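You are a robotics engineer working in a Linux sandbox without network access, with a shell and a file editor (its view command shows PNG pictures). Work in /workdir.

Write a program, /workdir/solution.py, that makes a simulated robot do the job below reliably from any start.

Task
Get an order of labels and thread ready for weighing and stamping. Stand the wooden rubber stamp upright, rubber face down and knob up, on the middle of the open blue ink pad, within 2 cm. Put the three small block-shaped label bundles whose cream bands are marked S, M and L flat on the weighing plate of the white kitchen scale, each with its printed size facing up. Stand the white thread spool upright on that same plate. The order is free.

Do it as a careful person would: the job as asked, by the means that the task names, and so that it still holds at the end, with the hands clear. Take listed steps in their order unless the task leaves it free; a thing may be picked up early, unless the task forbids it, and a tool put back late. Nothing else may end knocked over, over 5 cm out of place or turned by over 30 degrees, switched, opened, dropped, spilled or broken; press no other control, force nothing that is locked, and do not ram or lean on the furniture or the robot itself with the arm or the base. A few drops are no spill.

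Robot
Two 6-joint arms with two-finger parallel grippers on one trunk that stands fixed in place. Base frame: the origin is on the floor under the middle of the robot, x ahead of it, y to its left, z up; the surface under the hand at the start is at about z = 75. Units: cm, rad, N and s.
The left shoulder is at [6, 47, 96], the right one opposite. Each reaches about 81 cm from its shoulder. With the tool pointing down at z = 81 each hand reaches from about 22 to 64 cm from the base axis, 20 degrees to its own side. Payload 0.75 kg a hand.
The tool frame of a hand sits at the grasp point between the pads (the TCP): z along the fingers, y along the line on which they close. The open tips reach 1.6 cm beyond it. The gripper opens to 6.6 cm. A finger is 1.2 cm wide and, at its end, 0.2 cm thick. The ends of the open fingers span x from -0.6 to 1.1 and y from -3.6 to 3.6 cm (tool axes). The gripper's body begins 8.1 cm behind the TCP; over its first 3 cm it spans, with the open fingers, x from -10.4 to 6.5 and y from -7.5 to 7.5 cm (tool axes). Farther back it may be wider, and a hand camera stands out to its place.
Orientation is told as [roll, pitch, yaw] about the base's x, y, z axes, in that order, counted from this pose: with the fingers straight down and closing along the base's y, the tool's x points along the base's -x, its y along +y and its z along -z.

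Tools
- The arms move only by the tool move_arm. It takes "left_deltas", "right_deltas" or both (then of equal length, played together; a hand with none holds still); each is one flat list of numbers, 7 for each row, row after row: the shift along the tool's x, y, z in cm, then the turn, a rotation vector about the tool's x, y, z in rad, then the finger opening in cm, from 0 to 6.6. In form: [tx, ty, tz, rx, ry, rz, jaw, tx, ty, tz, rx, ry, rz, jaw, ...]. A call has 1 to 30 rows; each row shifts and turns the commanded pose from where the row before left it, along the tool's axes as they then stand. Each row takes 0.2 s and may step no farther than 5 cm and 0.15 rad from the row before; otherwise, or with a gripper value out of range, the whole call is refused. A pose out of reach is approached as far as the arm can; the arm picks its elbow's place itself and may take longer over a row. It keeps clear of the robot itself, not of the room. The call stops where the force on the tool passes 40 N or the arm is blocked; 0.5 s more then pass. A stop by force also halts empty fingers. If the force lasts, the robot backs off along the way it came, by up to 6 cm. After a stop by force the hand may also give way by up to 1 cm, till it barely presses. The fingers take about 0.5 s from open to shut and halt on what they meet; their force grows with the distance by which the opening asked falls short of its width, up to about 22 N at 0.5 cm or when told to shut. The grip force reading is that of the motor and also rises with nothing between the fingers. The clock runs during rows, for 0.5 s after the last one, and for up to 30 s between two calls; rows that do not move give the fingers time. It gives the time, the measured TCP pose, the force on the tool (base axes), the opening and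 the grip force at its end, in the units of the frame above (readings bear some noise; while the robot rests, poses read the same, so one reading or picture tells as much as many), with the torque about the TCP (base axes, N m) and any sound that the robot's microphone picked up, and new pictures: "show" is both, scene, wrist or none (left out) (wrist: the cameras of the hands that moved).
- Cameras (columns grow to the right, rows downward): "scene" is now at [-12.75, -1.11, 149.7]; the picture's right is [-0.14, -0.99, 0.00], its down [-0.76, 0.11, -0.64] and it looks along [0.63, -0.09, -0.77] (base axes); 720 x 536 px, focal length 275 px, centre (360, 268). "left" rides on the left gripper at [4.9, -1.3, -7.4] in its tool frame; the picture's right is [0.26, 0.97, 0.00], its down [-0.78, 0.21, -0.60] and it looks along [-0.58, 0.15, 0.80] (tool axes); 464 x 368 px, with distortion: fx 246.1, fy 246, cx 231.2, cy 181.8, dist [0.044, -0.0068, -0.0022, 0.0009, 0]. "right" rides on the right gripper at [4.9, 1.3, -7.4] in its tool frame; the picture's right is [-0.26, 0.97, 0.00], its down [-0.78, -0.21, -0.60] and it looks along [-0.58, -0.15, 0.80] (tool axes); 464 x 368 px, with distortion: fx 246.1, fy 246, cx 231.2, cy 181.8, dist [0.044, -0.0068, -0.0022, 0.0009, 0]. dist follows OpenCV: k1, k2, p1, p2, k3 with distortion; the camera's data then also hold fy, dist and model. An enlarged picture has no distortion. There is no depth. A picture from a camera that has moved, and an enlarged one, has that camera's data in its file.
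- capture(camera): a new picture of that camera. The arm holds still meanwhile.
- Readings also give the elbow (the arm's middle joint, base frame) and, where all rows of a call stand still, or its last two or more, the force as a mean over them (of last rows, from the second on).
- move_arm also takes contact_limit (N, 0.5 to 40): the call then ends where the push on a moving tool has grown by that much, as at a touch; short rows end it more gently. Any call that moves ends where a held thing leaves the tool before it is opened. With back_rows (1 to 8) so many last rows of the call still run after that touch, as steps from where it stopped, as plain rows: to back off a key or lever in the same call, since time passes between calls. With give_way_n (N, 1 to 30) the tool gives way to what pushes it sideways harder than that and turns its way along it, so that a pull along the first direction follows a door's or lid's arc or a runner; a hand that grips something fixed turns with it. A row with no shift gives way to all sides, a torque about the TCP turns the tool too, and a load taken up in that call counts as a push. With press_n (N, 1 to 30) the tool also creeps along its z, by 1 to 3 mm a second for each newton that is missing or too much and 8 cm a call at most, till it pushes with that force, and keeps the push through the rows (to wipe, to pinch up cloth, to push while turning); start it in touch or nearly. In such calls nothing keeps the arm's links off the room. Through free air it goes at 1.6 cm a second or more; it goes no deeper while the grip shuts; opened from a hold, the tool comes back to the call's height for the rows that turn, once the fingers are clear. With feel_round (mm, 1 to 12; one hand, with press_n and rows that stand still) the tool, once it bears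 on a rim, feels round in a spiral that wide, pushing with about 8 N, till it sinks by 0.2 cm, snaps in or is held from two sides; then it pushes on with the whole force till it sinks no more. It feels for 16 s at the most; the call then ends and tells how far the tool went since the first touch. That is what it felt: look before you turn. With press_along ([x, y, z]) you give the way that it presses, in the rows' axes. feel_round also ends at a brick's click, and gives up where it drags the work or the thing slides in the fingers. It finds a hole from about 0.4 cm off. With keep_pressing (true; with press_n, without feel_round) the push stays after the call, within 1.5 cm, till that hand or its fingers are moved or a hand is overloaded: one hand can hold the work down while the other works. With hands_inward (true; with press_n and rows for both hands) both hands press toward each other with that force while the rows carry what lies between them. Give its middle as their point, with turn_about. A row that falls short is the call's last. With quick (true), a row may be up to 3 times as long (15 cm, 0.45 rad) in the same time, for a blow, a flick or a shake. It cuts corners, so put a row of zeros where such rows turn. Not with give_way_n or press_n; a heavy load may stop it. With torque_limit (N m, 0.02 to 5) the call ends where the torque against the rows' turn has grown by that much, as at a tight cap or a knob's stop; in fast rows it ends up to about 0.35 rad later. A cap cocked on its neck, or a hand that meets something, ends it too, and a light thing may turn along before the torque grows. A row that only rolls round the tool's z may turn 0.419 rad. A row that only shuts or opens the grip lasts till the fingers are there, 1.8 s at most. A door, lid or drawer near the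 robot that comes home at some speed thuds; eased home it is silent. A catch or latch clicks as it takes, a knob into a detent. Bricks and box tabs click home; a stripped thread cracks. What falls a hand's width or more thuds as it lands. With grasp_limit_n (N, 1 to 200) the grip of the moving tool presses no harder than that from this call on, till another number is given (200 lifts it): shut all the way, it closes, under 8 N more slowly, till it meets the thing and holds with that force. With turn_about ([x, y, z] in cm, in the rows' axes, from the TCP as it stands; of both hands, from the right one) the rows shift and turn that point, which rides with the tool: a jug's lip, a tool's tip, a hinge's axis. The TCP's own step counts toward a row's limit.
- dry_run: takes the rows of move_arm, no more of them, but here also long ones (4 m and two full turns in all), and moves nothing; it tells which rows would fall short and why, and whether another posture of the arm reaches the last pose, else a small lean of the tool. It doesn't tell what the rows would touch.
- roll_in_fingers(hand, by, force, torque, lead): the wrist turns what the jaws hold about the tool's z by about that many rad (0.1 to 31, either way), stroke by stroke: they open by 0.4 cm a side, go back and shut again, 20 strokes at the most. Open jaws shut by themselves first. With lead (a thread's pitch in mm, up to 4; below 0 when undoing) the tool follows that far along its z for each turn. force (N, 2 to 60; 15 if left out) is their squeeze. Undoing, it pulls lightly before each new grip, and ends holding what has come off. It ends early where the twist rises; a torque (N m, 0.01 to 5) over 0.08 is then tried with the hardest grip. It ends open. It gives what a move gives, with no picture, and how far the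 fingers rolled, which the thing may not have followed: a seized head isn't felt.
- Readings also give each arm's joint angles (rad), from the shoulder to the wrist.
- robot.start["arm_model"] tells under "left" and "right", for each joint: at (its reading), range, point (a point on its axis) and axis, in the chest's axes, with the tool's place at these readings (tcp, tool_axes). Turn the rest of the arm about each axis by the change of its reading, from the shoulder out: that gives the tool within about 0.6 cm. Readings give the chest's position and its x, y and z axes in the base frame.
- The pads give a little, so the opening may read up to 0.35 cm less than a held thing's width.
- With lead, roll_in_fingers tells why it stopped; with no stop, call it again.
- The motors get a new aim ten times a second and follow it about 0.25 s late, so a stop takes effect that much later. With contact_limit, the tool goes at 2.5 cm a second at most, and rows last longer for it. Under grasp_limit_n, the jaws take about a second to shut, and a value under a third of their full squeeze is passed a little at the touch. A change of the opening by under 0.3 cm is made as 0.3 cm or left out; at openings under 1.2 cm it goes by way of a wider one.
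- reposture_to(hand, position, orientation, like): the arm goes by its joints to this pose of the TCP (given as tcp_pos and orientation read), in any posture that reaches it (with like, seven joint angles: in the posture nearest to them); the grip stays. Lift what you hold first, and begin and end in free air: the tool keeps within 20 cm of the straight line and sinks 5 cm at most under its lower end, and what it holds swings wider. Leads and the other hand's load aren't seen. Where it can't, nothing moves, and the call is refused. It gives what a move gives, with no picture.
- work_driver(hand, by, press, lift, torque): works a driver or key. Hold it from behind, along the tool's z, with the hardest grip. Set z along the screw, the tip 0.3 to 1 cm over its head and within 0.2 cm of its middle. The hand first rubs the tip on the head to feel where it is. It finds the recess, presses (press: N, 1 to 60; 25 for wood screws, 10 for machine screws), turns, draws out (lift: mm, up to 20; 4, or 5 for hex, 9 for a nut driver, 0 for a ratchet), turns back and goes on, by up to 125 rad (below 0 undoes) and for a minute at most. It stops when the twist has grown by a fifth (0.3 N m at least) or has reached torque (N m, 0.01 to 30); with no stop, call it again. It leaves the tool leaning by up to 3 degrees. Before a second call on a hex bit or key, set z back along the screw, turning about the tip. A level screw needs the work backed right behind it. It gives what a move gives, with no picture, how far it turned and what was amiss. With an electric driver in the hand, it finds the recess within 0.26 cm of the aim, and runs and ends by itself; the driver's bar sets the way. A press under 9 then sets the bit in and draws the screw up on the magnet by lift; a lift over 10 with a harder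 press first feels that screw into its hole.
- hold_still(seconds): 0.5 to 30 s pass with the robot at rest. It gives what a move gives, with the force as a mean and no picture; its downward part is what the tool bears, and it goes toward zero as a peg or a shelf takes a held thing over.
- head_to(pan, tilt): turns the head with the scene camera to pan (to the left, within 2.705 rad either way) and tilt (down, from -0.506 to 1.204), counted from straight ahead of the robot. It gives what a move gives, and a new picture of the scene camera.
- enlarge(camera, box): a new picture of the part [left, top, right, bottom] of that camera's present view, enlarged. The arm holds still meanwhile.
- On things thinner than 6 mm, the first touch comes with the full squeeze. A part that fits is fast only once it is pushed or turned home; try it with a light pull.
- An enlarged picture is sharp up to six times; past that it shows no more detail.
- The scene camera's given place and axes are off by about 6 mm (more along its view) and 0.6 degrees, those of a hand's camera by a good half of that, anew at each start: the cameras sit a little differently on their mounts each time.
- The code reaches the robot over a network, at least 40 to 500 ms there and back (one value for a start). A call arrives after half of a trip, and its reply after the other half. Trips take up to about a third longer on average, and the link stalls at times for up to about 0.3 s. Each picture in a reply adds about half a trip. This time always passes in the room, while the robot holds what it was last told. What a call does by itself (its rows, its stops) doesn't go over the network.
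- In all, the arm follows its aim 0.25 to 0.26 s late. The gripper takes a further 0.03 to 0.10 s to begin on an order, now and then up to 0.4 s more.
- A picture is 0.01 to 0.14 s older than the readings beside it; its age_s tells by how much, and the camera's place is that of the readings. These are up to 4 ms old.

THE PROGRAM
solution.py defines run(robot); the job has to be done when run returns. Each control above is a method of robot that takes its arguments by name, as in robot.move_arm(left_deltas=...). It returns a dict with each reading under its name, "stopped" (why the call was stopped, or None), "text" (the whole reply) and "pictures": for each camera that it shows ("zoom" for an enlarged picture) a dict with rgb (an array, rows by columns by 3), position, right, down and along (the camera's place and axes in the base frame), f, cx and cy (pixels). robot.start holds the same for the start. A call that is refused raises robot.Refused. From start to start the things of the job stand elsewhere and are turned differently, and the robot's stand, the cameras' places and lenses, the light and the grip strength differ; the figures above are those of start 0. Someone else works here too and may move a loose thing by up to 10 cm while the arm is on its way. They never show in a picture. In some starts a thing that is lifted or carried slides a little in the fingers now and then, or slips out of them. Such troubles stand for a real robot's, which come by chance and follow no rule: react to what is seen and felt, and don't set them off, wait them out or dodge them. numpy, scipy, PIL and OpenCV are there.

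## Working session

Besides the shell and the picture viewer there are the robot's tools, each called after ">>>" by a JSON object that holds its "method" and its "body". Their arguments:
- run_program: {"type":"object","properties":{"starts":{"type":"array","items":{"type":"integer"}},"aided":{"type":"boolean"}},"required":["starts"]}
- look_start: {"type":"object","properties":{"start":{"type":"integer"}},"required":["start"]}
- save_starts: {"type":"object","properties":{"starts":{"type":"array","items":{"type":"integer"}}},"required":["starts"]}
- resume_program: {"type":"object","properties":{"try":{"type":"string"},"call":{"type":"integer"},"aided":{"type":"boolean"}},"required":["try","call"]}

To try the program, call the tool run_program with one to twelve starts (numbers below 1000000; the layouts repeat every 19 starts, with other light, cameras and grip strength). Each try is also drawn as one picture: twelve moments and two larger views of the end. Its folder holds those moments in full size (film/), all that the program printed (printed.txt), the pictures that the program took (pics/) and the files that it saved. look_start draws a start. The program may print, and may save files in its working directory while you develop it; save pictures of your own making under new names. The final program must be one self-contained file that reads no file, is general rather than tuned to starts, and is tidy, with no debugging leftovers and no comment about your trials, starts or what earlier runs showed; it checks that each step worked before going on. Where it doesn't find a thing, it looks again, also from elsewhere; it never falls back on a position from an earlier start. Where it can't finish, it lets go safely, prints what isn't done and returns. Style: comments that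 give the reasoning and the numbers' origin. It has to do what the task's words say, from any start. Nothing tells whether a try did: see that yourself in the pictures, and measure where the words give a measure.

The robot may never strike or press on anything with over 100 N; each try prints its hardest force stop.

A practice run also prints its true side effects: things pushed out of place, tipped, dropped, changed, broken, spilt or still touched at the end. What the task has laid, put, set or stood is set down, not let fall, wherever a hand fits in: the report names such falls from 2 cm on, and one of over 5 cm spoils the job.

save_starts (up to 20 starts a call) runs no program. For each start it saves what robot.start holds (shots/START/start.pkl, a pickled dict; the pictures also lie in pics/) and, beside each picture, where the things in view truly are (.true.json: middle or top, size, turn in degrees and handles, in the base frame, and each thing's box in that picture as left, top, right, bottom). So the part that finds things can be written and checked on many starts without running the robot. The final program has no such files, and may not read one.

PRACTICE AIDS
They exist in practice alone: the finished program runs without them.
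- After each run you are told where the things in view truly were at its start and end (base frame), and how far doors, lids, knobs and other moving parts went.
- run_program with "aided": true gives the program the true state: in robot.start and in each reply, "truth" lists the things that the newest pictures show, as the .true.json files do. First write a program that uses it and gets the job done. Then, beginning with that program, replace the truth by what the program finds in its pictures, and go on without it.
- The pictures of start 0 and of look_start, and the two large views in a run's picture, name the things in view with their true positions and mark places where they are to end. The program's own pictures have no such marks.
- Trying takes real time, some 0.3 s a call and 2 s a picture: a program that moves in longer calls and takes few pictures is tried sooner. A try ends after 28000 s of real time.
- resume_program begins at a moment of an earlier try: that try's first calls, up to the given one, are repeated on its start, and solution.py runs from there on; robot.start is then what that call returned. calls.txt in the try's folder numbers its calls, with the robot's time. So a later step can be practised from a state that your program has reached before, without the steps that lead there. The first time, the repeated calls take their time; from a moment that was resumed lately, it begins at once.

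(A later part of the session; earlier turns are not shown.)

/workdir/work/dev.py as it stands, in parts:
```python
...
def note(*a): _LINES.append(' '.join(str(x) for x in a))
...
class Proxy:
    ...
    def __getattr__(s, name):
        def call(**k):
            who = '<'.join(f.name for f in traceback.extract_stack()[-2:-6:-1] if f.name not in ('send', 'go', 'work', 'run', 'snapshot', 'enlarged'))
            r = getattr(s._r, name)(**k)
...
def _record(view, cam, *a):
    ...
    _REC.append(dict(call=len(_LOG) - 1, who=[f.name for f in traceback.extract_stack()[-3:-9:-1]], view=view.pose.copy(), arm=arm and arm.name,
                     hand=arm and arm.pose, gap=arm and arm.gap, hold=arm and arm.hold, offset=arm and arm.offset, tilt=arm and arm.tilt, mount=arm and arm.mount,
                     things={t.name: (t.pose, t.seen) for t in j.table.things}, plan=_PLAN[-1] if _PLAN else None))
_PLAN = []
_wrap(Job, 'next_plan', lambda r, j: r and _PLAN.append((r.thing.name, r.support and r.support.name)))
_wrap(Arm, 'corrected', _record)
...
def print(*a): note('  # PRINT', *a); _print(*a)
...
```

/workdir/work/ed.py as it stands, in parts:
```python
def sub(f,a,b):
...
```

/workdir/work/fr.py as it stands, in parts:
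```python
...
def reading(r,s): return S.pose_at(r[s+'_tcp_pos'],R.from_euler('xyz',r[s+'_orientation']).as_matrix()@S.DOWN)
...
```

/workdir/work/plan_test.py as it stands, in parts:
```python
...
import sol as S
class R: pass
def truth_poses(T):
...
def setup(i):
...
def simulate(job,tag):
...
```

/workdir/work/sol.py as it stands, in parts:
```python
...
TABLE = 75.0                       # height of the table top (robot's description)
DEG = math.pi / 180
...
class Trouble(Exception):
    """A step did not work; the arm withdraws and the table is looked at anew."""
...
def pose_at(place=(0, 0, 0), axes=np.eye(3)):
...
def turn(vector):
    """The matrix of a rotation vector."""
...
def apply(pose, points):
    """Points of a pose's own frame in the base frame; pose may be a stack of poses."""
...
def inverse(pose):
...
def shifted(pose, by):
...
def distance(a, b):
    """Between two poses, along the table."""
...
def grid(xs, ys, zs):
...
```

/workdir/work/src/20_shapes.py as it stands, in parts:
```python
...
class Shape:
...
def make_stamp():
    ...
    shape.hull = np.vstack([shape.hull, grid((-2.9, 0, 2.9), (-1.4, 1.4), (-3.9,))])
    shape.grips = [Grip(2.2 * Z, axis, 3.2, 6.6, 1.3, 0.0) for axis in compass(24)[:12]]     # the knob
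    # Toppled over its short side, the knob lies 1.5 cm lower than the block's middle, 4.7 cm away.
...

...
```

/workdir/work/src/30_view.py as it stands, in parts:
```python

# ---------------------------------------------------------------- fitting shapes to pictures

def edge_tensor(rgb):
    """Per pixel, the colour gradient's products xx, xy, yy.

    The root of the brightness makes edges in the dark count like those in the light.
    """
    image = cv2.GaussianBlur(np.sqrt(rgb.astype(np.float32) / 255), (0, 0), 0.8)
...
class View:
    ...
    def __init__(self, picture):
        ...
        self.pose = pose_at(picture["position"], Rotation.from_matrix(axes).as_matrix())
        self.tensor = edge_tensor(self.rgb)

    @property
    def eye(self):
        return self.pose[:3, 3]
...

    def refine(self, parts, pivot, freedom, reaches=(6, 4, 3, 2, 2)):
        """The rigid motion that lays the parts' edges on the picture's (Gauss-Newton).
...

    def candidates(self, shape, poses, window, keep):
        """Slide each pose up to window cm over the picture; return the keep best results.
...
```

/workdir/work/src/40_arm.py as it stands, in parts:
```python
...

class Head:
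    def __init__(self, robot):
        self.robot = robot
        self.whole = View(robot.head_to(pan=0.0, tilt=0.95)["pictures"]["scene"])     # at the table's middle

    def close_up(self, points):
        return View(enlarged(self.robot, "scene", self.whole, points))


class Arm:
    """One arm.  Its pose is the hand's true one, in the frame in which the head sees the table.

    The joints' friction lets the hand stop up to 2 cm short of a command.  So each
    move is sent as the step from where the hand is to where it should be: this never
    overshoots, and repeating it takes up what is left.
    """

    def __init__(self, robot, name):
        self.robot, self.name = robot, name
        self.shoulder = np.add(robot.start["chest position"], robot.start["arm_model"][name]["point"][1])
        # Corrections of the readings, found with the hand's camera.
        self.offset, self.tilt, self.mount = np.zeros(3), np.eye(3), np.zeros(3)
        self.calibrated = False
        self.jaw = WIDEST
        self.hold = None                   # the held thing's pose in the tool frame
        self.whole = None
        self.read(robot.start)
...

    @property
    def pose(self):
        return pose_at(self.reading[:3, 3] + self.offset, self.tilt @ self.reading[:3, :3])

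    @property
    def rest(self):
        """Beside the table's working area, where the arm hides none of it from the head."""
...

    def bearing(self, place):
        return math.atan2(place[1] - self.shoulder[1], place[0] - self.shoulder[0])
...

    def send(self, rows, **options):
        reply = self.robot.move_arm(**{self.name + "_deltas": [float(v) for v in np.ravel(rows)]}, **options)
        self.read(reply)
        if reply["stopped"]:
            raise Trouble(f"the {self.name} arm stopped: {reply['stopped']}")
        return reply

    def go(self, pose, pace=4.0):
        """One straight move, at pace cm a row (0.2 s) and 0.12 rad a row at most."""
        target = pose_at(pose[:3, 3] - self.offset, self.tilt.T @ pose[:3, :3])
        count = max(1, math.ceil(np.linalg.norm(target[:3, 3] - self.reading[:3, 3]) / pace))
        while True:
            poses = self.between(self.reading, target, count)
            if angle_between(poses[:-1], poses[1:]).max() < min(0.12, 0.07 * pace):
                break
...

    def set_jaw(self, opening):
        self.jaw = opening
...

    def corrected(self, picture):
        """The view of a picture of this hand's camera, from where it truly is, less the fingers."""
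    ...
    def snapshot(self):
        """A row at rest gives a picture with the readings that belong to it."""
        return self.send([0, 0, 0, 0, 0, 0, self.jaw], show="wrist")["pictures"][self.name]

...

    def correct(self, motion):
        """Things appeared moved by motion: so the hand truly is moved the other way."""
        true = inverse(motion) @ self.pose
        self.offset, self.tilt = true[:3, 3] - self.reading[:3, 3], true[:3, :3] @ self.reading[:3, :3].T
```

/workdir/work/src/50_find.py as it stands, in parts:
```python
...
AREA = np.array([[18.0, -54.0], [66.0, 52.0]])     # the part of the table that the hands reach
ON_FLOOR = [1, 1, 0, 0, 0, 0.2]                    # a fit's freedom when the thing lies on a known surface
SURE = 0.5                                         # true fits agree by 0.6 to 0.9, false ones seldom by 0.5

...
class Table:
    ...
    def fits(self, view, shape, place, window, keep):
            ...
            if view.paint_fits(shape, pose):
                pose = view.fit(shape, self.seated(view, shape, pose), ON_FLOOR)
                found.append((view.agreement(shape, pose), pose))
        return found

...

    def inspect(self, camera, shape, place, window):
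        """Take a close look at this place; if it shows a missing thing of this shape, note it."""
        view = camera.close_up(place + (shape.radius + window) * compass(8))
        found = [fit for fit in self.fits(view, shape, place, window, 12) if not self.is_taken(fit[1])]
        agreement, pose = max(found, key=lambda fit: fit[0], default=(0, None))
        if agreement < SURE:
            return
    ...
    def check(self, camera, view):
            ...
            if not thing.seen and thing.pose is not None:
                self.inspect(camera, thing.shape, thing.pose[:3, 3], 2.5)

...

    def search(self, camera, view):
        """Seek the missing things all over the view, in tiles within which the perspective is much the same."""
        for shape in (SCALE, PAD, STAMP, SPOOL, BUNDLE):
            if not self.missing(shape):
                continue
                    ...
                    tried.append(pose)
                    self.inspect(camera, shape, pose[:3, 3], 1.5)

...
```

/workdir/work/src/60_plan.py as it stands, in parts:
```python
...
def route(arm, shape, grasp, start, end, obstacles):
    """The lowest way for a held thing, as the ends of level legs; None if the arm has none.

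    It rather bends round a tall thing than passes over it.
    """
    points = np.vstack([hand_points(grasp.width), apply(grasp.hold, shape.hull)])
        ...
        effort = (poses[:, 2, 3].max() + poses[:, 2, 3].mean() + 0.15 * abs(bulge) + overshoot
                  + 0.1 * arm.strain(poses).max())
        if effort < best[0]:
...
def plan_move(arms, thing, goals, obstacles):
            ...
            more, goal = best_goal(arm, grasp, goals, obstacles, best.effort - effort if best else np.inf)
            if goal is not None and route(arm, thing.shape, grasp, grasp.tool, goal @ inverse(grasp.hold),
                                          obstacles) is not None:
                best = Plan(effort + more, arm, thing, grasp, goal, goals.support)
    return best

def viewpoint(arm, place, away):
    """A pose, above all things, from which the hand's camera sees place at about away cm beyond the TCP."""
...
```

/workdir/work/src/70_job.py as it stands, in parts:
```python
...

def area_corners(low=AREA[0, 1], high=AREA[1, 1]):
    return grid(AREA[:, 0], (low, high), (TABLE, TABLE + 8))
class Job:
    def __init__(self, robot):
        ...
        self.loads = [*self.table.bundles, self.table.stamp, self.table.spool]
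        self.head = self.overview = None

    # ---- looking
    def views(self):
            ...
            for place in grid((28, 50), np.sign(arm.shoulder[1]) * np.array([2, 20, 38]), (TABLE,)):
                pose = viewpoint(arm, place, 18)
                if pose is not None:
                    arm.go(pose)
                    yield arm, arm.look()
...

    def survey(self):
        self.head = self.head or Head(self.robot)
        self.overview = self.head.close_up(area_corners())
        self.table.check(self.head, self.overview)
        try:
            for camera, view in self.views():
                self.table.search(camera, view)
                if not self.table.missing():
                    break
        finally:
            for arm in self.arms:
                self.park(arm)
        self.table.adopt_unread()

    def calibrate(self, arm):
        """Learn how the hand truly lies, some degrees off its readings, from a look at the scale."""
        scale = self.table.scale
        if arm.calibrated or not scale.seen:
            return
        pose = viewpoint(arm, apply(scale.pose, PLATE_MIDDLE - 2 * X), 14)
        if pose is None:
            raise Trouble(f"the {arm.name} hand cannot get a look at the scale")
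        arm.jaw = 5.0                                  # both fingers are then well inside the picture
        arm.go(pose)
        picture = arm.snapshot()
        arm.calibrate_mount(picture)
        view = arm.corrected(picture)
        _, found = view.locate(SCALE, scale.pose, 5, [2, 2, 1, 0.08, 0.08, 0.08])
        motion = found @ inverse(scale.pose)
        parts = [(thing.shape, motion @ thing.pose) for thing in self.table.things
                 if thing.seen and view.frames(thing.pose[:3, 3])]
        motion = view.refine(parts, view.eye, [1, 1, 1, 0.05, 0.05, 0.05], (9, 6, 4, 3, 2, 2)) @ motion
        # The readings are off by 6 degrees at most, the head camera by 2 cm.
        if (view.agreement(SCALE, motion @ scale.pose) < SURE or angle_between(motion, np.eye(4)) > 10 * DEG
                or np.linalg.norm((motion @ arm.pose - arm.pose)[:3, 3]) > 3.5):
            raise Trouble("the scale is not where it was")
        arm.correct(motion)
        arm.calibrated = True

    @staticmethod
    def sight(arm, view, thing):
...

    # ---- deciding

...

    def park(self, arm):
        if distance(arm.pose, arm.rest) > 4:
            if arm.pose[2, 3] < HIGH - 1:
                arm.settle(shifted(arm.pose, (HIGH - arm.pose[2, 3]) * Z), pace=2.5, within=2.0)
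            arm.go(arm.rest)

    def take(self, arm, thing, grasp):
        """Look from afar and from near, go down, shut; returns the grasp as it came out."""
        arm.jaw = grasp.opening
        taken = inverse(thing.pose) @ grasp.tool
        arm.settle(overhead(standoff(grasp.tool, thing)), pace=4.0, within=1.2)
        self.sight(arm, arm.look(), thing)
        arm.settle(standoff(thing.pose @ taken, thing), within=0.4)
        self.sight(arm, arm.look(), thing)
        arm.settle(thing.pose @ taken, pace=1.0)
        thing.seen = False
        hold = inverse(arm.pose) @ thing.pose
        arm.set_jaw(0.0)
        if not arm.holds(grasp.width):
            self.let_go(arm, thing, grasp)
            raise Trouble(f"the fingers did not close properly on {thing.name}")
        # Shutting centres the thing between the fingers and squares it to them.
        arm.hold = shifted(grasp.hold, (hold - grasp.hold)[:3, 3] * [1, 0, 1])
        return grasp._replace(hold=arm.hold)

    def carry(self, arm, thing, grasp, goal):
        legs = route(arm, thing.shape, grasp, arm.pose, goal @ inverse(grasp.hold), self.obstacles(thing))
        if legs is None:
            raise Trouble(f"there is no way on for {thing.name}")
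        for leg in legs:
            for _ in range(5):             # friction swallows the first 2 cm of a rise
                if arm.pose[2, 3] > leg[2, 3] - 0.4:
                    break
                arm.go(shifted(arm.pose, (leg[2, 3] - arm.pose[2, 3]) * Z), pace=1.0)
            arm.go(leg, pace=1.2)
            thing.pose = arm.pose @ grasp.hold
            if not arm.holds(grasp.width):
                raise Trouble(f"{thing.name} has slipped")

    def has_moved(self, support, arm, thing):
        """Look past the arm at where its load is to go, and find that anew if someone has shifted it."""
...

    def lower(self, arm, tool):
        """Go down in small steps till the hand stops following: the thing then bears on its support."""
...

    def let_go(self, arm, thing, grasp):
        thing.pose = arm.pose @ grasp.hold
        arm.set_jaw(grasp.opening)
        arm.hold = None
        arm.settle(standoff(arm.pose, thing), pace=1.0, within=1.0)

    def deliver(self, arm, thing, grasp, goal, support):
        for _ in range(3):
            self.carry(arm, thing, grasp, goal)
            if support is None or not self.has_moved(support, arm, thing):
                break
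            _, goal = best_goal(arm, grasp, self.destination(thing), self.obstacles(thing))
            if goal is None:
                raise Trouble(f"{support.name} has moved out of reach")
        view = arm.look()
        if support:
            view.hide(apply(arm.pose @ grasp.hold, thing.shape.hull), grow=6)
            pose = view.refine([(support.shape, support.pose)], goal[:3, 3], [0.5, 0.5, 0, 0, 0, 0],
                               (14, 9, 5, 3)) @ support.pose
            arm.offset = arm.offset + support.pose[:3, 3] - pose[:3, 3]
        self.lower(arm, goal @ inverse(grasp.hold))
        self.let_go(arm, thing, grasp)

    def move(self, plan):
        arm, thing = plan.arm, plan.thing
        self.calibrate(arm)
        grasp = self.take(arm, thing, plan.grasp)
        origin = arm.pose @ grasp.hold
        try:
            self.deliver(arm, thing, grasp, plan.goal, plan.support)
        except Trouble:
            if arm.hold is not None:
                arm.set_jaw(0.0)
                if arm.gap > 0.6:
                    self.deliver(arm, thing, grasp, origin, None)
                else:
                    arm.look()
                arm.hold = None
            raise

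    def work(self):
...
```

View /workdir/work/a.png

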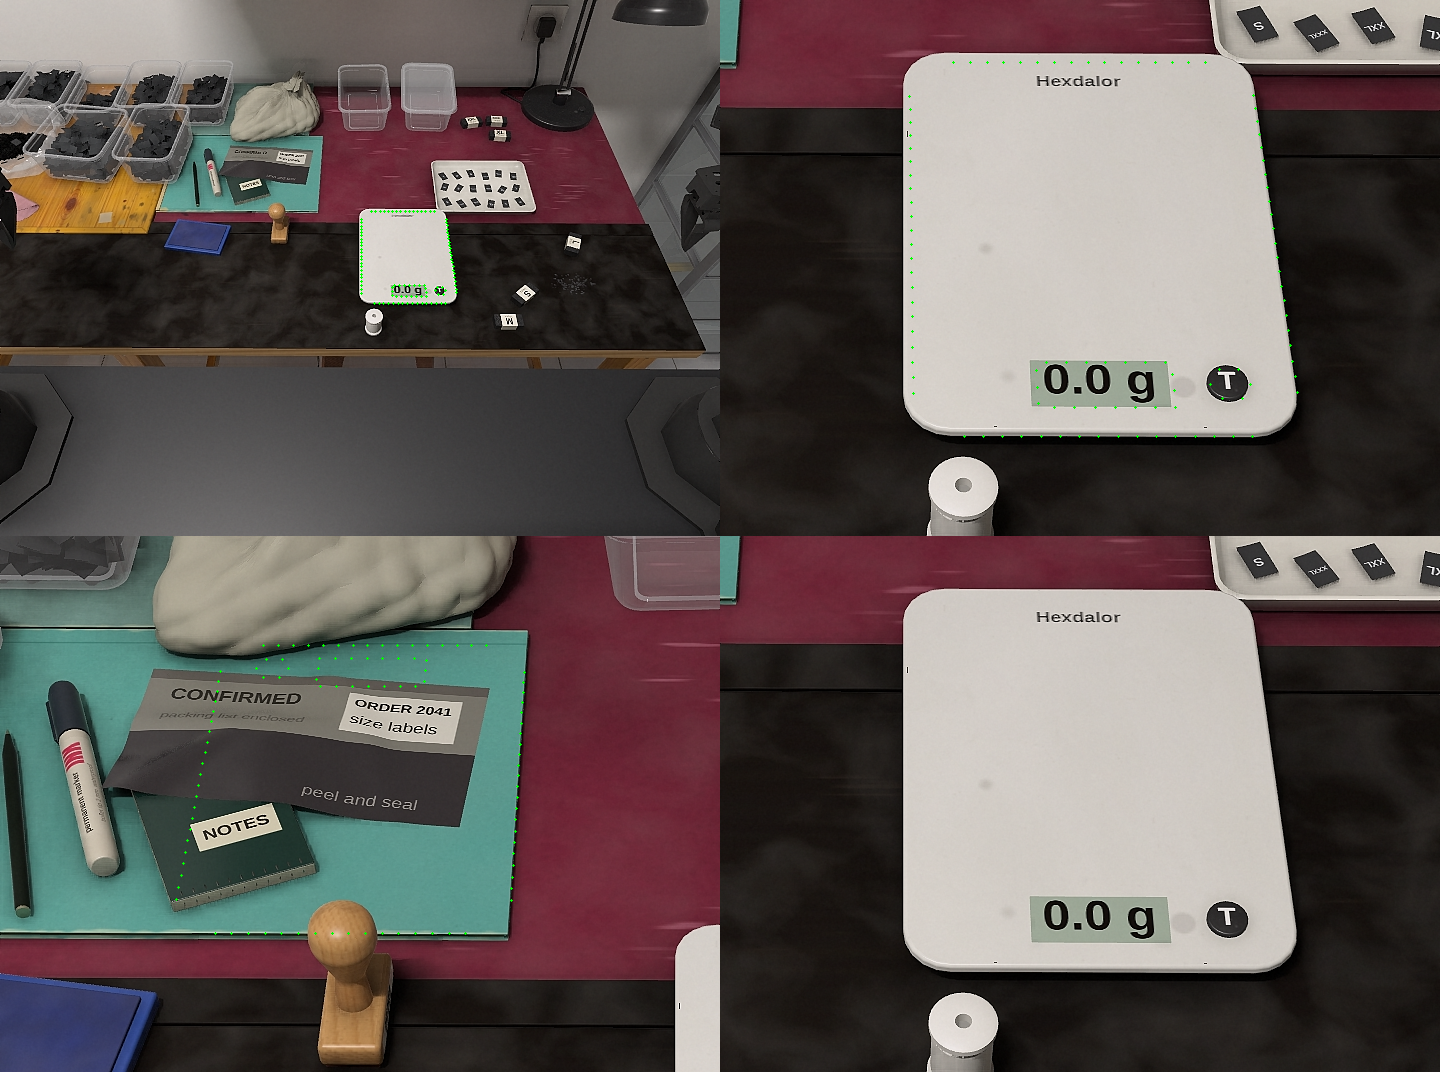

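```bash
cd /workdir && cat > /tmp/e1.py <<'EOF'
import sys;sys.path.insert(0,'/workdir/work')
from ed import *
# ---- view
sub('30_view.py','''        self.tensor = edge_tensor(self.rgb)

''','''        self.tensor = edge_tensor(self.rgb)
        self.burnt = cv2.erode(np.uint8(self.rgb.min(2) > 245), np.ones((5, 5)))      # no edge can show here

''')
between('30_view.py','    def refine(self','    def candidates(','''    def refine(self, parts, pivot, freedom, reaches, start=np.zeros(6)):
        """The rigid motion that lays the parts' edges on the picture's (Gauss-Newton).

        freedom: how far the parts may plausibly be off in x, y, z and about x, y, z at pivot.
        """
        def motion():
            return pose_at(pivot + state[:3], turn(state[3:])) @ pose_at(-pivot)

        state = np.array(start, float)
        stiffness = np.diag(1 / np.maximum(freedom, 1e-4) ** 2)
        for reach in reaches:
            points, normals, offsets, clearness = self.match([(s, motion() @ p) for s, p in parts], reach)
            if len(points) < 8:
                break
            local = self.local(points)
            slant = -(normals * local[:, :2]).sum(1) / local[:, 2]
            pull = (np.c_[normals, slant] * self.f / local[:, 2:]) @ self.pose[:3, :3].T
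            rows = np.c_[pull, np.cross(points - pivot - state[:3], pull)]
            step = np.zeros(6)
            for _ in range(3):
                # Neighbouring points share their errors, so each counts as 2 pixels off.
                weights = clearness / (1 + ((offsets - rows @ step) / (0.35 * reach)) ** 2) ** 2 / 4
                step = np.linalg.solve(rows.T * weights @ rows + stiffness,
                                       rows.T * weights @ offsets - stiffness @ state)
            state += step
        return motion()

    def agreement(self, shape, pose):
        """The share of the shape's edges, of those that could show, that the picture has too."""
        points, _, offsets, clearness = self.match([(shape, pose)], 2)
        if not len(points):
            return 0.0
        showing = len(points) - np.count_nonzero(sample(self.burnt, self.project(points)))
        in_all = len(shape.edges(pose, self.eye)[0])
        return float((clearness * np.exp(-(offsets / 2) ** 2)).sum() / max(showing, 0.5 * in_all))

''')
# ---- arm
between('40_arm.py','class Head:','class Arm:','''class Head:
    def __init__(self, robot):
        self.robot = robot
        self.whole = View(robot.head_to(pan=0.0, tilt=0.95)["pictures"]["scene"])     # at the table's middle
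        self.shift = np.zeros(3)
        self.calibrated = False

    def close_up(self, points):
        view = View(enlarged(self.robot, "scene", self.whole, points))
        view.pose = shifted(view.pose, self.shift)
        return view

    def calibrate(self, scale):
        """The camera's place is up to 3 cm off along its view; the scale's apparent size tells how far."""
        view = self.close_up(scale[:3, 3] + SCALE.radius * compass(8))
        self.shift = scale[:3, 3] - view.fit(SCALE, scale, AFLOAT)[:3, 3]
        self.calibrated = True


''')
sub('30_view.py','''# ---------------------------------------------------------------- fitting shapes to pictures

''','''# ---------------------------------------------------------------- fitting shapes to pictures

ON_FLOOR = [1, 1, 0, 0, 0, 0.2]        # a fit's freedom when the thing lies on a surface of known height
AFLOAT = [2, 2, 2, 0, 0, 0.2]          # and when its distance from the camera is in doubt


''')
sub('50_find.py','''ON_FLOOR = [1, 1, 0, 0, 0, 0.2]                    # a fit's freedom when the thing lies on a known surface
''','')
sub('50_find.py','''                pose = view.fit(shape, self.seated(view, shape, pose), ON_FLOOR)
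                found.append((view.agreement(shape, pose), pose))
''','''                pose = view.fit(shape, self.seated(view, shape, pose), AFLOAT if shape is SCALE else ON_FLOOR)
                found.append((view.agreement(shape, pose), self.seated(view, shape, pose)))
''')
sub('50_find.py','''    def inspect(self, camera, shape, place, window):
        """Take a close look at this place; if it shows a missing thing of this shape, note it."""
        view = camera.close_up(place + (shape.radius + window) * compass(8))
        found = [fit for fit in self.fits(view, shape, place, window, 12) if not self.is_taken(fit[1])]
        agreement, pose = max(found, key=lambda fit: fit[0], default=(0, None))
''','''    def inspect(self, camera, shape, guess, expected=False):
        """Take a close look near this pose; if it shows a missing thing of this shape, note it."""
        view = camera.close_up(guess[:3, 3] + (shape.radius + 2) * compass(8))
        found = self.fits(view, shape, guess[:3, 3], 2, 12)
        if expected:
            # A thing that is just where it was left needs less proof: white on white shows few edges.
            agreement, pose = view.locate(shape, guess, 1.5, ON_FLOOR)
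            if distance(pose, guess) < 1.5 and view.paint_fits(shape, pose):
                found.append((agreement + 0.15, self.seated(view, shape, pose)))
        agreement, pose = max((fit for fit in found if not self.is_taken(fit[1])), key=lambda fit: fit[0],
                              default=(0, None))
''')
sub('50_find.py','self.inspect(camera, thing.shape, thing.pose[:3, 3], 2.5)','self.inspect(camera, thing.shape, thing.pose, expected=True)')
sub('50_find.py','self.inspect(camera, shape, pose[:3, 3], 1.5)','self.inspect(camera, shape, pose)')
sub('50_find.py','''    def search(self, camera, view):''','''    def search(self, camera, view, shapes=(SCALE, PAD, STAMP, SPOOL, BUNDLE)):''')
sub('50_find.py','''        for shape in (SCALE, PAD, STAMP, SPOOL, BUNDLE):
''','''        for shape in shapes:
''')
sub('20_shapes.py','3.2, 6.6, 1.3, 0.0)','3.2, 6.6, 1.1, 0.0)')
sub('40_arm.py','''        self.calibrated = False
        self.jaw = WIDEST''','''        self.usual_offset = None           # known once the arm is calibrated
        self.jaw = WIDEST''')
between('40_arm.py','    def send(self','    def go(self','''    def send(self, rows, **options):
        try:
            reply = self.robot.move_arm(**{self.name + "_deltas": [float(v) for v in np.ravel(rows)]}, **options)
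        except self.robot.Refused as refusal:
            raise Trouble(f"a move of the {self.name} arm was refused: {refusal}") from refusal
        self.read(reply)
        if reply["stopped"]:
            raise Trouble(f"the {self.name} arm stopped: {reply['stopped']}")
        return reply

    def stay(self, rows, **options):
        return self.send([[0, 0, 0, 0, 0, 0, self.jaw]] * rows, **options)

''')
between('40_arm.py','    def set_jaw(self','    def corrected(self','''    def wind_up(self):
        """Prepare to rise after a descent.

        Friction holds the shoulder for the first 0.05 rad, while the elbow would already
        swing the hand 1.5 cm inward.  So the shoulder gets most of that ahead.
        """
        axis = turn(self.bearing(self.pose[:3, 3]) * Z) @ Y
        self.go(pose_at(self.shoulder, turn(-0.04 * axis)) @ pose_at(-self.shoulder) @ self.pose, pace=3.0)

    def touch_down(self, lowest):
        """Sink till what the hand holds bears on something, or the TCP is as low as this.

        A press of 2 N is too light to slide the fingers.  It creeps 0.4 cm a second, so the
        first 6 s are enough to get past the friction; after that, standing still means touch.
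        """
        for rows in (30, *[8] * 20):
            before = self.pose[2, 3]
            self.stay(rows, press_n=2, press_along=[float(v) for v in -self.reading[2, :3]])
            if rows < 30 and before - self.pose[2, 3] < 0.08 or self.pose[2, 3] < lowest:
                return

    def set_jaw(self, opening):
        self.jaw = opening
        self.stay(2, grasp_limit_n=SQUEEZE)

''')
sub('40_arm.py','''self.send([0, 0, 0, 0, 0, 0, self.jaw], show="wrist")["pictures"]''','''self.stay(1, show="wrist")["pictures"]''')
between('40_arm.py','    def correct(self, motion)',None,'''    def correct(self, motion):
        """Things appeared moved by motion: so the hand truly is moved the other way."""
        true = inverse(motion) @ self.pose
        self.offset, self.tilt = true[:3, 3] - self.reading[:3, 3], true[:3, :3] @ self.reading[:3, :3].T
        self.usual_offset = self.offset

    def align(self, known, seen):
        """A thing known at one pose is seen at another; returns where it is.

        The head's map and the hand's readings differ by up to 1 cm from place to place.
        What is more than that, the thing has moved.
        """
        wanted = self.offset + known[:3, 3] - seen[:3, 3]
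        before, self.offset = self.offset, np.clip(wanted, self.usual_offset - 1, self.usual_offset + 1)
        return shifted(seen, self.offset - before)
''')
# ---- plan
sub('60_plan.py','''    """The lowest way for a held thing, as the ends of level legs; None if the arm has none.

    It rather bends round a tall thing than passes over it.
    """''','''    """The lowest way for a held thing, as the ends of level legs.

    It rather bends round a tall thing than passes over it.
    """''')
sub('60_plan.py','''                  + 0.1 * arm.strain(poses).max())''','''                  + 0.1 * min(arm.strain(poses).max(), 1000))''')
sub('60_plan.py','''            if goal is not None and route(arm, thing.shape, grasp, grasp.tool, goal @ inverse(grasp.hold),
                                          obstacles) is not None:
''','''            if goal is not None and arm.strain(route(arm, thing.shape, grasp, grasp.tool, goal @ inverse(grasp.hold),
                                                     obstacles)).max() < np.inf:
''')
between('60_plan.py','def viewpoint(',None,'''def viewpoint(arm, place, distances):
    """(effort, pose): above all things, the hand's camera on place, which lies so far beyond the TCP."""
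    poses, efforts = [], []
    for away, yaw, lean in itertools.product(distances, (0, -30, 30), range(-24, 31, 6)):
        axes = turn((arm.bearing(place) + yaw * DEG) * Z) @ turn(-lean * DEG * Y) @ DOWN
        poses.append(pose_at(place - away * axes @ GAZE, axes))
        # Slant and distance make a view poor.  The camera looks straightest down with the fingers leaning inward.
        efforts.append(12 * (1 + axes[2] @ GAZE) + 0.2 * away if poses[-1][2, 3] > HIGH - 2 else np.inf)
    efforts = arm.strain(np.array(poses)) + efforts
    return efforts.min(), poses[efforts.argmin()]
''')
# ---- job
sub('70_job.py','''                pose = viewpoint(arm, place, 18)
                if pose is not None:
''','''                effort, pose = viewpoint(arm, place, (18, 24))
                if effort < np.inf:
''')
between('70_job.py','    def survey(self)','    # ---- deciding','''    def survey(self):
        if not self.head.calibrated:
            self.table.search(self.head, self.head.close_up(area_corners()), [SCALE])
            if self.table.scale.seen:
                self.head.calibrate(self.table.scale.pose)
        self.overview = self.head.close_up(area_corners())
        self.table.check(self.head, self.overview)
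        for camera, view in self.views():
            self.table.search(camera, view)
            if not self.table.missing():
                break
        self.table.adopt_unread()
        self.park_all()

    def calibrate(self, arm):
        """Learn how the hand truly lies, some degrees off its readings, from a look at the scale or the pad."""
        marks = [(*viewpoint(arm, thing.pose[:3, 3], distances), thing) for thing, distances
                 in ((self.table.scale, (14, 18, 22, 26)), (self.table.pad, (14, 18, 22))) if thing.seen]
        if arm.usual_offset is not None or not marks:
            return
        effort, pose, mark = min(marks, key=lambda item: item[0] - 0.5 * item[2].shape.radius)
        if effort == np.inf:
            raise Trouble(f"the {arm.name} hand cannot get a look at {mark.name}")
        # Most of the offset is the head camera's error, up to 2 cm, and so the same for both arms.
        known = [other.usual_offset for other in self.arms if other.usual_offset is not None]
        arm.offset, doubt = (known[0], 0.6) if known else (arm.offset, 1.2)
        arm.jaw = 5.0                                  # both fingers are then well inside the picture
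        arm.go(pose)
        picture = arm.snapshot()
        arm.calibrate_mount(picture)
        view = arm.corrected(picture)
        parts = [(thing.shape, thing.pose) for thing in self.table.things
                 if thing.seen and view.frames(thing.pose[:3, 3])]
        # The picture may be off by 10 degrees, 45 pixels, and an edge is sought within 16: so try many starts.
        steps = np.linspace(-0.14, 0.14, 5)
        motions = [view.refine(parts, arm.pose[:3, 3], [doubt, doubt, 0.4, 0.06, 0.06, 0.06],
                               (16, 12, 9, 6, 4, 3, 2, 2), np.r_[0, 0, 0, start])
                   for start in grid(steps, steps, (-0.07, 0, 0.07))]
        motion = max(motions, key=lambda motion: sum(shape.radius * view.agreement(shape, motion @ pose)
                                                     for shape, pose in parts))
        if view.agreement(mark.shape, motion @ mark.pose) < SURE or distance(motion @ arm.pose, arm.pose) > 3 * doubt:
            raise Trouble(f"{mark.name} is not where it was")
        arm.correct(motion)

    @staticmethod
    def sight(arm, thing):
        """Make sure that the thing is still there, and take aim at it."""
        view = arm.look()
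        agreement, pose = view.locate(thing.shape, thing.pose, 2.5, [1, 1, 0.3, 0, 0, 0.2])
        if agreement < 0.8 * SURE or distance(pose, thing.pose) > 2.2 or not view.paint_fits(thing.shape, pose):
            thing.seen = False
            raise Trouble(f"{thing.name} is not where it was")
        if thing.shape.is_round(pose):
            pose = pose_at(pose[:3, 3], thing.pose[:3, :3])
        thing.pose = arm.align(thing.pose, pose)

''')
sub('70_job.py','        self.head = self.overview = None\n','        self.head = Head(robot)\n        self.overview = None\n')
between('70_job.py','    def park(self','    def has_moved(','''    def park(self, arm):
        if distance(arm.pose, arm.rest) > 4:
            if arm.pose[2, 3] < HIGH - 1:
                arm.settle(shifted(arm.pose, (HIGH - arm.pose[2, 3]) * Z), pace=2.5, within=2.0)
            arm.go(arm.rest)

    def park_all(self):
        for arm in self.arms:
            self.park(arm)

    def take(self, arm, thing, grasp):
        """Look from afar and from near, go down, shut; returns the grasp as it came out."""
        arm.jaw = grasp.opening
        taken = inverse(thing.pose) @ grasp.tool
        arm.settle(overhead(standoff(grasp.tool, thing)), pace=4.0, within=1.2)
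        self.sight(arm, thing)
        arm.settle(standoff(thing.pose @ taken, thing), within=0.4)
        self.sight(arm, thing)
        arm.settle(thing.pose @ taken, pace=1.0)
        thing.seen = False
        hold = inverse(arm.pose) @ thing.pose
        arm.set_jaw(0.0)
        if not arm.holds(grasp.width):
            self.let_go(arm, thing, grasp)
            raise Trouble(f"the fingers did not close properly on {thing.name}")
        # Shutting centres the thing between the fingers and squares it to them.
        return grasp._replace(hold=shifted(grasp.hold, (hold - grasp.hold)[:3, 3] * [1, 0, 1]))

    def carry(self, arm, thing, grasp, goal):
        for leg in route(arm, thing.shape, grasp, arm.pose, goal @ inverse(grasp.hold), self.obstacles(thing)):
            for _ in range(5):             # friction swallows the first 2 cm of a rise
                if arm.pose[2, 3] > leg[2, 3] - 0.4:
                    break
                arm.go(shifted(arm.pose, (leg[2, 3] - arm.pose[2, 3]) * Z), pace=1.0)
            arm.go(leg, pace=1.2)
            if arm.is_empty:
                raise Trouble(f"{thing.name} has slipped out")

''')
between('70_job.py','    def lower(self',None,'''    def let_go(self, arm, thing, grasp):
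        thing.pose = arm.pose @ grasp.hold
        arm.set_jaw(grasp.opening)
        away = standoff(arm.pose, thing)
        arm.wind_up()
        arm.settle(away, pace=1.0, within=1.0)

    def deliver(self, arm, thing, grasp, goal, support):
        for _ in range(3):
            self.carry(arm, thing, grasp, goal)
            thing.pose = arm.pose @ grasp.hold
            if support is None or not self.has_moved(support, arm, thing):
                break
            _, goal = best_goal(arm, grasp, self.destination(thing), self.obstacles(thing))
            if goal is None:
                raise Trouble(f"{support.name} has moved out of reach")
        if support:
            view = arm.look()
            view.hide(apply(arm.pose @ grasp.hold, thing.shape.hull), grow=6)
            arm.align(support.pose, view.refine([(support.shape, support.pose)], goal[:3, 3], [0.5, 0.5, 0, 0, 0, 0],
                                                (20, 14, 9, 5, 3)) @ support.pose)
        tool = goal @ inverse(grasp.hold)
        arm.settle(shifted(tool, 0.8 * Z), pace=0.8, within=0.3)
        arm.touch_down(tool[2, 3] - 0.8)

    def move(self, plan):
        """Whatever goes wrong on the way, the hand ends empty, and what it held is not dropped."""
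        arm, thing = plan.arm, plan.thing
        self.calibrate(arm)
        grasp = self.take(arm, thing, plan.grasp)
        origin = arm.pose @ grasp.hold
        try:
            arm.wind_up()
            self.deliver(arm, thing, grasp, plan.goal, plan.support)
        except Trouble:
            arm.look()
            if not arm.is_empty:
                try:
                    self.deliver(arm, thing, grasp, origin, None)
                except Trouble:
                    arm.touch_down(TABLE + TIP)
            raise
        finally:
            self.let_go(arm, thing, grasp)

    def work(self):
        for _ in range(ROUNDS):
            plan = None
            try:
                self.park_all()
                self.survey()
                plan = self.next_plan()
                if plan is None:
                    break
                self.move(plan)
            except Trouble as trouble:
                print("trouble:", trouble)
                if plan:
                    plan.thing.failed.append(plan.grasp.tool)
        self.park_all()
        left = [thing.name for thing in self.loads if not self.is_placed(thing)]
        print("not done: " + ", ".join(left) if left else "done")


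def run(robot):
    Job(robot).work()
''')
sub('70_job.py','''def area_corners(''','''ROUNDS = 16                # five moves and a last look; the rest is for troubles


def area_corners(''')
sub('40_arm.py','''        self.hold = None                   # the held thing's pose in the tool frame
''','')
sub('40_arm.py','''    def bearing(self, place):''','''    @property
    def is_empty(self):
        """Of shut fingers; the thinnest thing is 1.36 cm."""
        return self.gap < 0.6

    def bearing(self, place):''')
sub('dev.py',"hold=arm and arm.hold,","hold=_HOLD[0] if arm and arm.jaw==0 else None,")
sub('dev.py',"_PLAN = []\n","_PLAN = []; _HOLD = [None]\n_wrap(Job, 'take', lambda r, *a: _HOLD.__setitem__(0, r.hold))\n_wrap(Head, 'calibrate', lambda r, h, p: note('  # head shift', h.shift))\n_wrap(Arm, 'align', lambda r, a, k, s: note('  # align', s[:3, 3] - k[:3, 3], 'local', a.offset - a.usual_offset))\n")
sub('dev.py',"('send', 'go',","('send', 'stay', 'go',")
EOF
python3 /tmp/e1.py && work/build.sh work/dev.py && sed -i 's/^class R: pass/class R: pass\nS.Head=lambda r:None/' work/plan_test.py && cat > /tmp/t.py <<'EOF'
import sys;sys.path.insert(0,'/workdir/work')
from plan_test import *
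for i in range(19):
    j=setup(i);t=j.table
    if sys.argv[1]=='a': j.loads=[t.stamp,t.spool,*t.bundles]
    simulate(j,i)
EOF
(python3 /tmp/t.py a > /tmp/a.txt &  python3 /tmp/t.py b > /tmp/b.txt; wait); cat /tmp/a.txt; echo; cat /tmp/b.txt
```

```text
0 2s OK stamp:l e0 l5 h3 (40 24) | spool:l e3 l11 h4 (-4 4) | S:r e1 l0 h4 (-4 -4) | M:r e2 l5 h4 (2 -4) | L:r e4 l11 h5 (4 2)
1 2s OK stamp:l e5 l17 h3 (42 21) | spool:l e11 l35 h4 (-4 4) | S:r e1 l5 h4 (-4 -4) | M:r e4 l11 h4 (2 -4) | L:r e10 l23 h5 (2 4)
2 3s OK stamp:l e2 l11 h3 (47 9) | spool:r e1 l11 h4 (-4 -4) | S:r e2 l5 h5 (2 -4) | M:r e3 l5 h4 (-4 4) | L:r e4 l11 h5 (2 4)
3 3s OK stamp:l e0 l0 h3 (45 40) | spool:l e2 l11 h4 (-4 4) | S:r e3 l11 h4 (-4 -4) | M:r e5 l11 h4 (2 -4) | L:r e13 l29 h5 (4 2)
4 3s OK stamp:l e0 l0 h3 (48 38) | spool:l e4 l17 h4 (-4 4) | S:r e7 l23 h4 (-4 -4) | M:r e8 l23 h4 (2 -4) | L:r e21 l41 h5 (4 2)
5 3s OK stamp:l e0 l0 h3 (48 33) | spool:l e8 l23 h4 (-4 4) | S:r e4 l11 h4 (-2 -4) | M:r e9 l23 h4 (4 0) | L:r e19 l35x h7 (-0 4)
6 3s OK stamp:l e0 l0 h3 (35 25) | spool:l e2 l11 h4 (-4 4) | S:r e3 l11 h4 (-4 -4) | M:r e7 l17 h4 (2 -4) | L:r e13 l29 h5 (4 2)
7 2s OK stamp:l e2 l11 h3 (48 30) | spool:r e0 l0 h4 (-4 -4) | S:r e2 l5 h4 (2 -4) | M:r e3 l5 h4 (-4 2) | L:r e6 l11 h5 (2 4)
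8 3s OK stamp:l e0 l0 h3 (36 29) | spool:l e7 l17 h4 (-4 4) | S:r e1 l5 h4 (-4 -4) | M:r e2 l5 h4 (2 -4) | L:r e3 l5 h5 (2 4)
9 3s OK stamp:l e4 l17 h3 (48 20) | spool:r e5 l23 h4 (-4 4) | S:r e2 l11 h4 (-2 -4) | M:r e8 l17 h4 (4 0) | L:r e13 l17x h8 (-0 4)
10 3s OK stamp:l e0 l5 h3 (33 20) | spool:r e5 l23 h4 (4 -4) | S:r e2 l0 h4 (-4 -4) | M:r e6 l17 h4 (-2 4) | L:r e6 l11x h7 (-0 -4)
11 2s OK stamp:l e0 l5 h3 (44 32) | spool:l e5 l11 h4 (-4 4) | S:r e0 l0 h4 (-4 -4) | M:r e2 l5 h4 (4 -4) | L:r e5 l0x h4 (-0 -4)
12 2s OK stamp:l e6 l23 h3 (37 18) | spool:r e4 l17 h4 (-4 4) | S:r e4 l0 h4 (-4 -4) | M:r e3 l5 h4 (2 -4) | L:r e6 l11 h5 (2 4)
13 2s OK stamp:l e1 l0 h3 (44 17) | spool:l e5 l17 h4 (-4 4) | S:r e0 l0 h4 (-4 -4) | M:r e3 l5 h4 (4 -4) | L:r e5 l5x h4 (-0 -4)
14 3s OK stamp:l e2 l11 h3 (46 20) | spool:r e0 l5 h4 (-4 -4) | S:r e3 l5 h4 (2 -4) | M:r e2 l5 h4 (-4 4) | L:r e4 l11 h5 (2 4)
15 2s OK stamp:l e1 l11 h3 (36 24) | spool:l e4 l17 h4 (-4 4) | S:r e1 l0 h4 (-4 -4) | M:r e4 l11 h4 (2 -4) | L:r e11 l23 h5 (2 4)
16 3s OK stamp:l e2 l17 h3 (48 17) | spool:l e8 l23 h4 (-4 4) | S:r e1 l0 h4 (-4 -4) | M:r e3 l0 h4 (2 -4) | L:r e5 l11 h5 (4 2)
17 2s OK stamp:l e2 l17 h3 (52 28) | spool:l e12 l35 h4 (-4 4) | S:r e2 l5 h4 (-4 -4) | M:r e5 l5 h4 (2 -4) | L:r e8 l17 h5 (4 2)
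18 2s OK stamp:l e0 l0 h3 (46 30) | spool:l e6 l23 h4 (-4 4) | S:r e0 l0 h4 (-4 -4) | M:r e3 l5 h4 (2 -4) | L:r e4 l11 h5 (4 2)

0 3s OK S:r e1 l0 h4 (-4 -4) | M:r e2 l5 h4 (2 -4) | L:r e2 l11 h5 (-4 4) | stamp:l e0 l5 h3 (40 24) | spool:l e6 l17 h4 (2 4)
1 2s OK S:r e1 l5 h4 (-4 -4) | M:r e4 l11 h4 (2 -4) | L:r e5 l11 h4 (-4 4) | stamp:l e5 l17 h3 (42 21) | spool:l e21 l47 h4 (4 4)
2 3s OK S:r e1 l0 h4 (-4 -4) | M:r e3 l5 h4 (-4 4) | L:r e1 l5 h4 (2 -4) | stamp:l e2 l11 h3 (47 9) | spool:r e3 l17 h4 (2 4)
3 3s OK S:r e3 l11 h4 (-4 -4) | M:r e5 l11 h4 (2 -4) | L:r e8 l23 h4 (-4 4) | stamp:l e0 l0 h3 (45 40) | spool:l e5 l17 h4 (2 4)
4 2s OK S:r e7 l23 h4 (-4 -4) | M:r e8 l23 h4 (2 -4) | L:r e10 l29 h5 (-2 4) | stamp:l e0 l0 h3 (48 38) | spool:l e9 l29 h4 (4 4)
5 3s OK S:r e4 l11 h4 (-2 -4) | M:r e5 l17 h4 (-4 2) | L:r e11 l29x h4 (4 -4) | stamp:l e0 l0 h3 (48 33) | spool:l e14 l35 h4 (2 4)
6 3s OK S:r e3 l11 h4 (-4 -4) | M:r e7 l17 h4 (2 -4) | L:r e8 l23 h5 (-2 4) | stamp:l e0 l0 h3 (35 25) | spool:l e5 l17 h4 (4 4)
7 3s OK S:r e1 l0 h4 (-2 -4) | M:r e3 l5 h4 (-4 2) | L:r e6 l0x h4 (4 -4) | stamp:l e2 l11 h3 (48 30) | spool:r e3 l11 h4 (-0 4)
8 2s OK S:r e1 l5 h4 (-4 -4) | M:r e2 l5 h4 (2 -4) | L:r e2 l5 h5 (-2 4) | stamp:l e0 l0 h3 (36 29) | spool:l e13 l35 h4 (4 4)
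9 2s OK S:r e2 l11 h4 (-2 -4) | M:r e4 l11 h4 (-4 2) | L:r e6 l11x h4 (4 -4) | stamp:l e4 l17 h3 (48 20) | spool:r e7 l29 h4 (4 4)
10 2s OK S:r e2 l0 h4 (-4 -4) | M:r e4 l11 h4 (2 -4) | L:r e3 l17 h5 (-4 4) | stamp:l e0 l5 h3 (33 20) | spool:r e7 l23 h4 (4 2)
11 3s OK S:r e0 l0 h4 (-4 -4) | M:r e2 l5 h4 (4 -4) | L:r e4 l5 h4 (-4 4) | stamp:l e0 l5 h3 (44 32) | spool:l e8 l23 h4 (4 4)
12 2s OK S:r e4 l0 h4 (-4 -4) | M:r e2 l5 h4 (-4 4) | L:r e2 l5 h4 (2 -4) | stamp:l e6 l23 h3 (37 18) | spool:r e4 l23 h4 (4 4)
13 2s OK S:r e0 l0 h4 (-4 -4) | M:r e3 l5 h4 (4 -4) | L:r e3 l5 h4 (-4 4) | stamp:l e1 l0 h3 (44 17) | spool:l e8 l23 h4 (4 4)
14 3s OK S:r e2 l5 h4 (-2 -4) | M:r e2 l5 h4 (-4 4) | L:r e4 l11 h5 (4 -2) | stamp:l e2 l11 h3 (46 20) | spool:r e4 l17 h4 (4 4)
15 3s OK S:r e1 l0 h4 (-4 -4) | M:r e4 l11 h4 (2 -4) | L:r e6 l11 h4 (-4 4) | stamp:l e1 l11 h3 (36 24) | spool:l e8 l23 h4 (2 4)
16 2s OK S:r e1 l0 h4 (-4 -4) | M:r e3 l0 h4 (2 -4) | L:r e2 l5 h4 (-4 4) | stamp:l e2 l17 h3 (48 17) | spool:l e15 l35 h4 (2 4)
17 2s OK S:r e2 l5 h4 (-4 -4) | M:r e5 l5 h4 (2 -4) | L:r e4 l11 h5 (-4 4) | stamp:l e2 l17 h3 (52 28) | spool:l e22 l41 h4 (-0 4)
18 2s OK S:r e0 l0 h4 (-4 -4) | M:r e3 l5 h4 (2 -4) | L:r e2 l5 h5 (-4 4) | stamp:l e0 l0 h3 (46 30) | spool:l e13 l35 h4 (2 4)
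```

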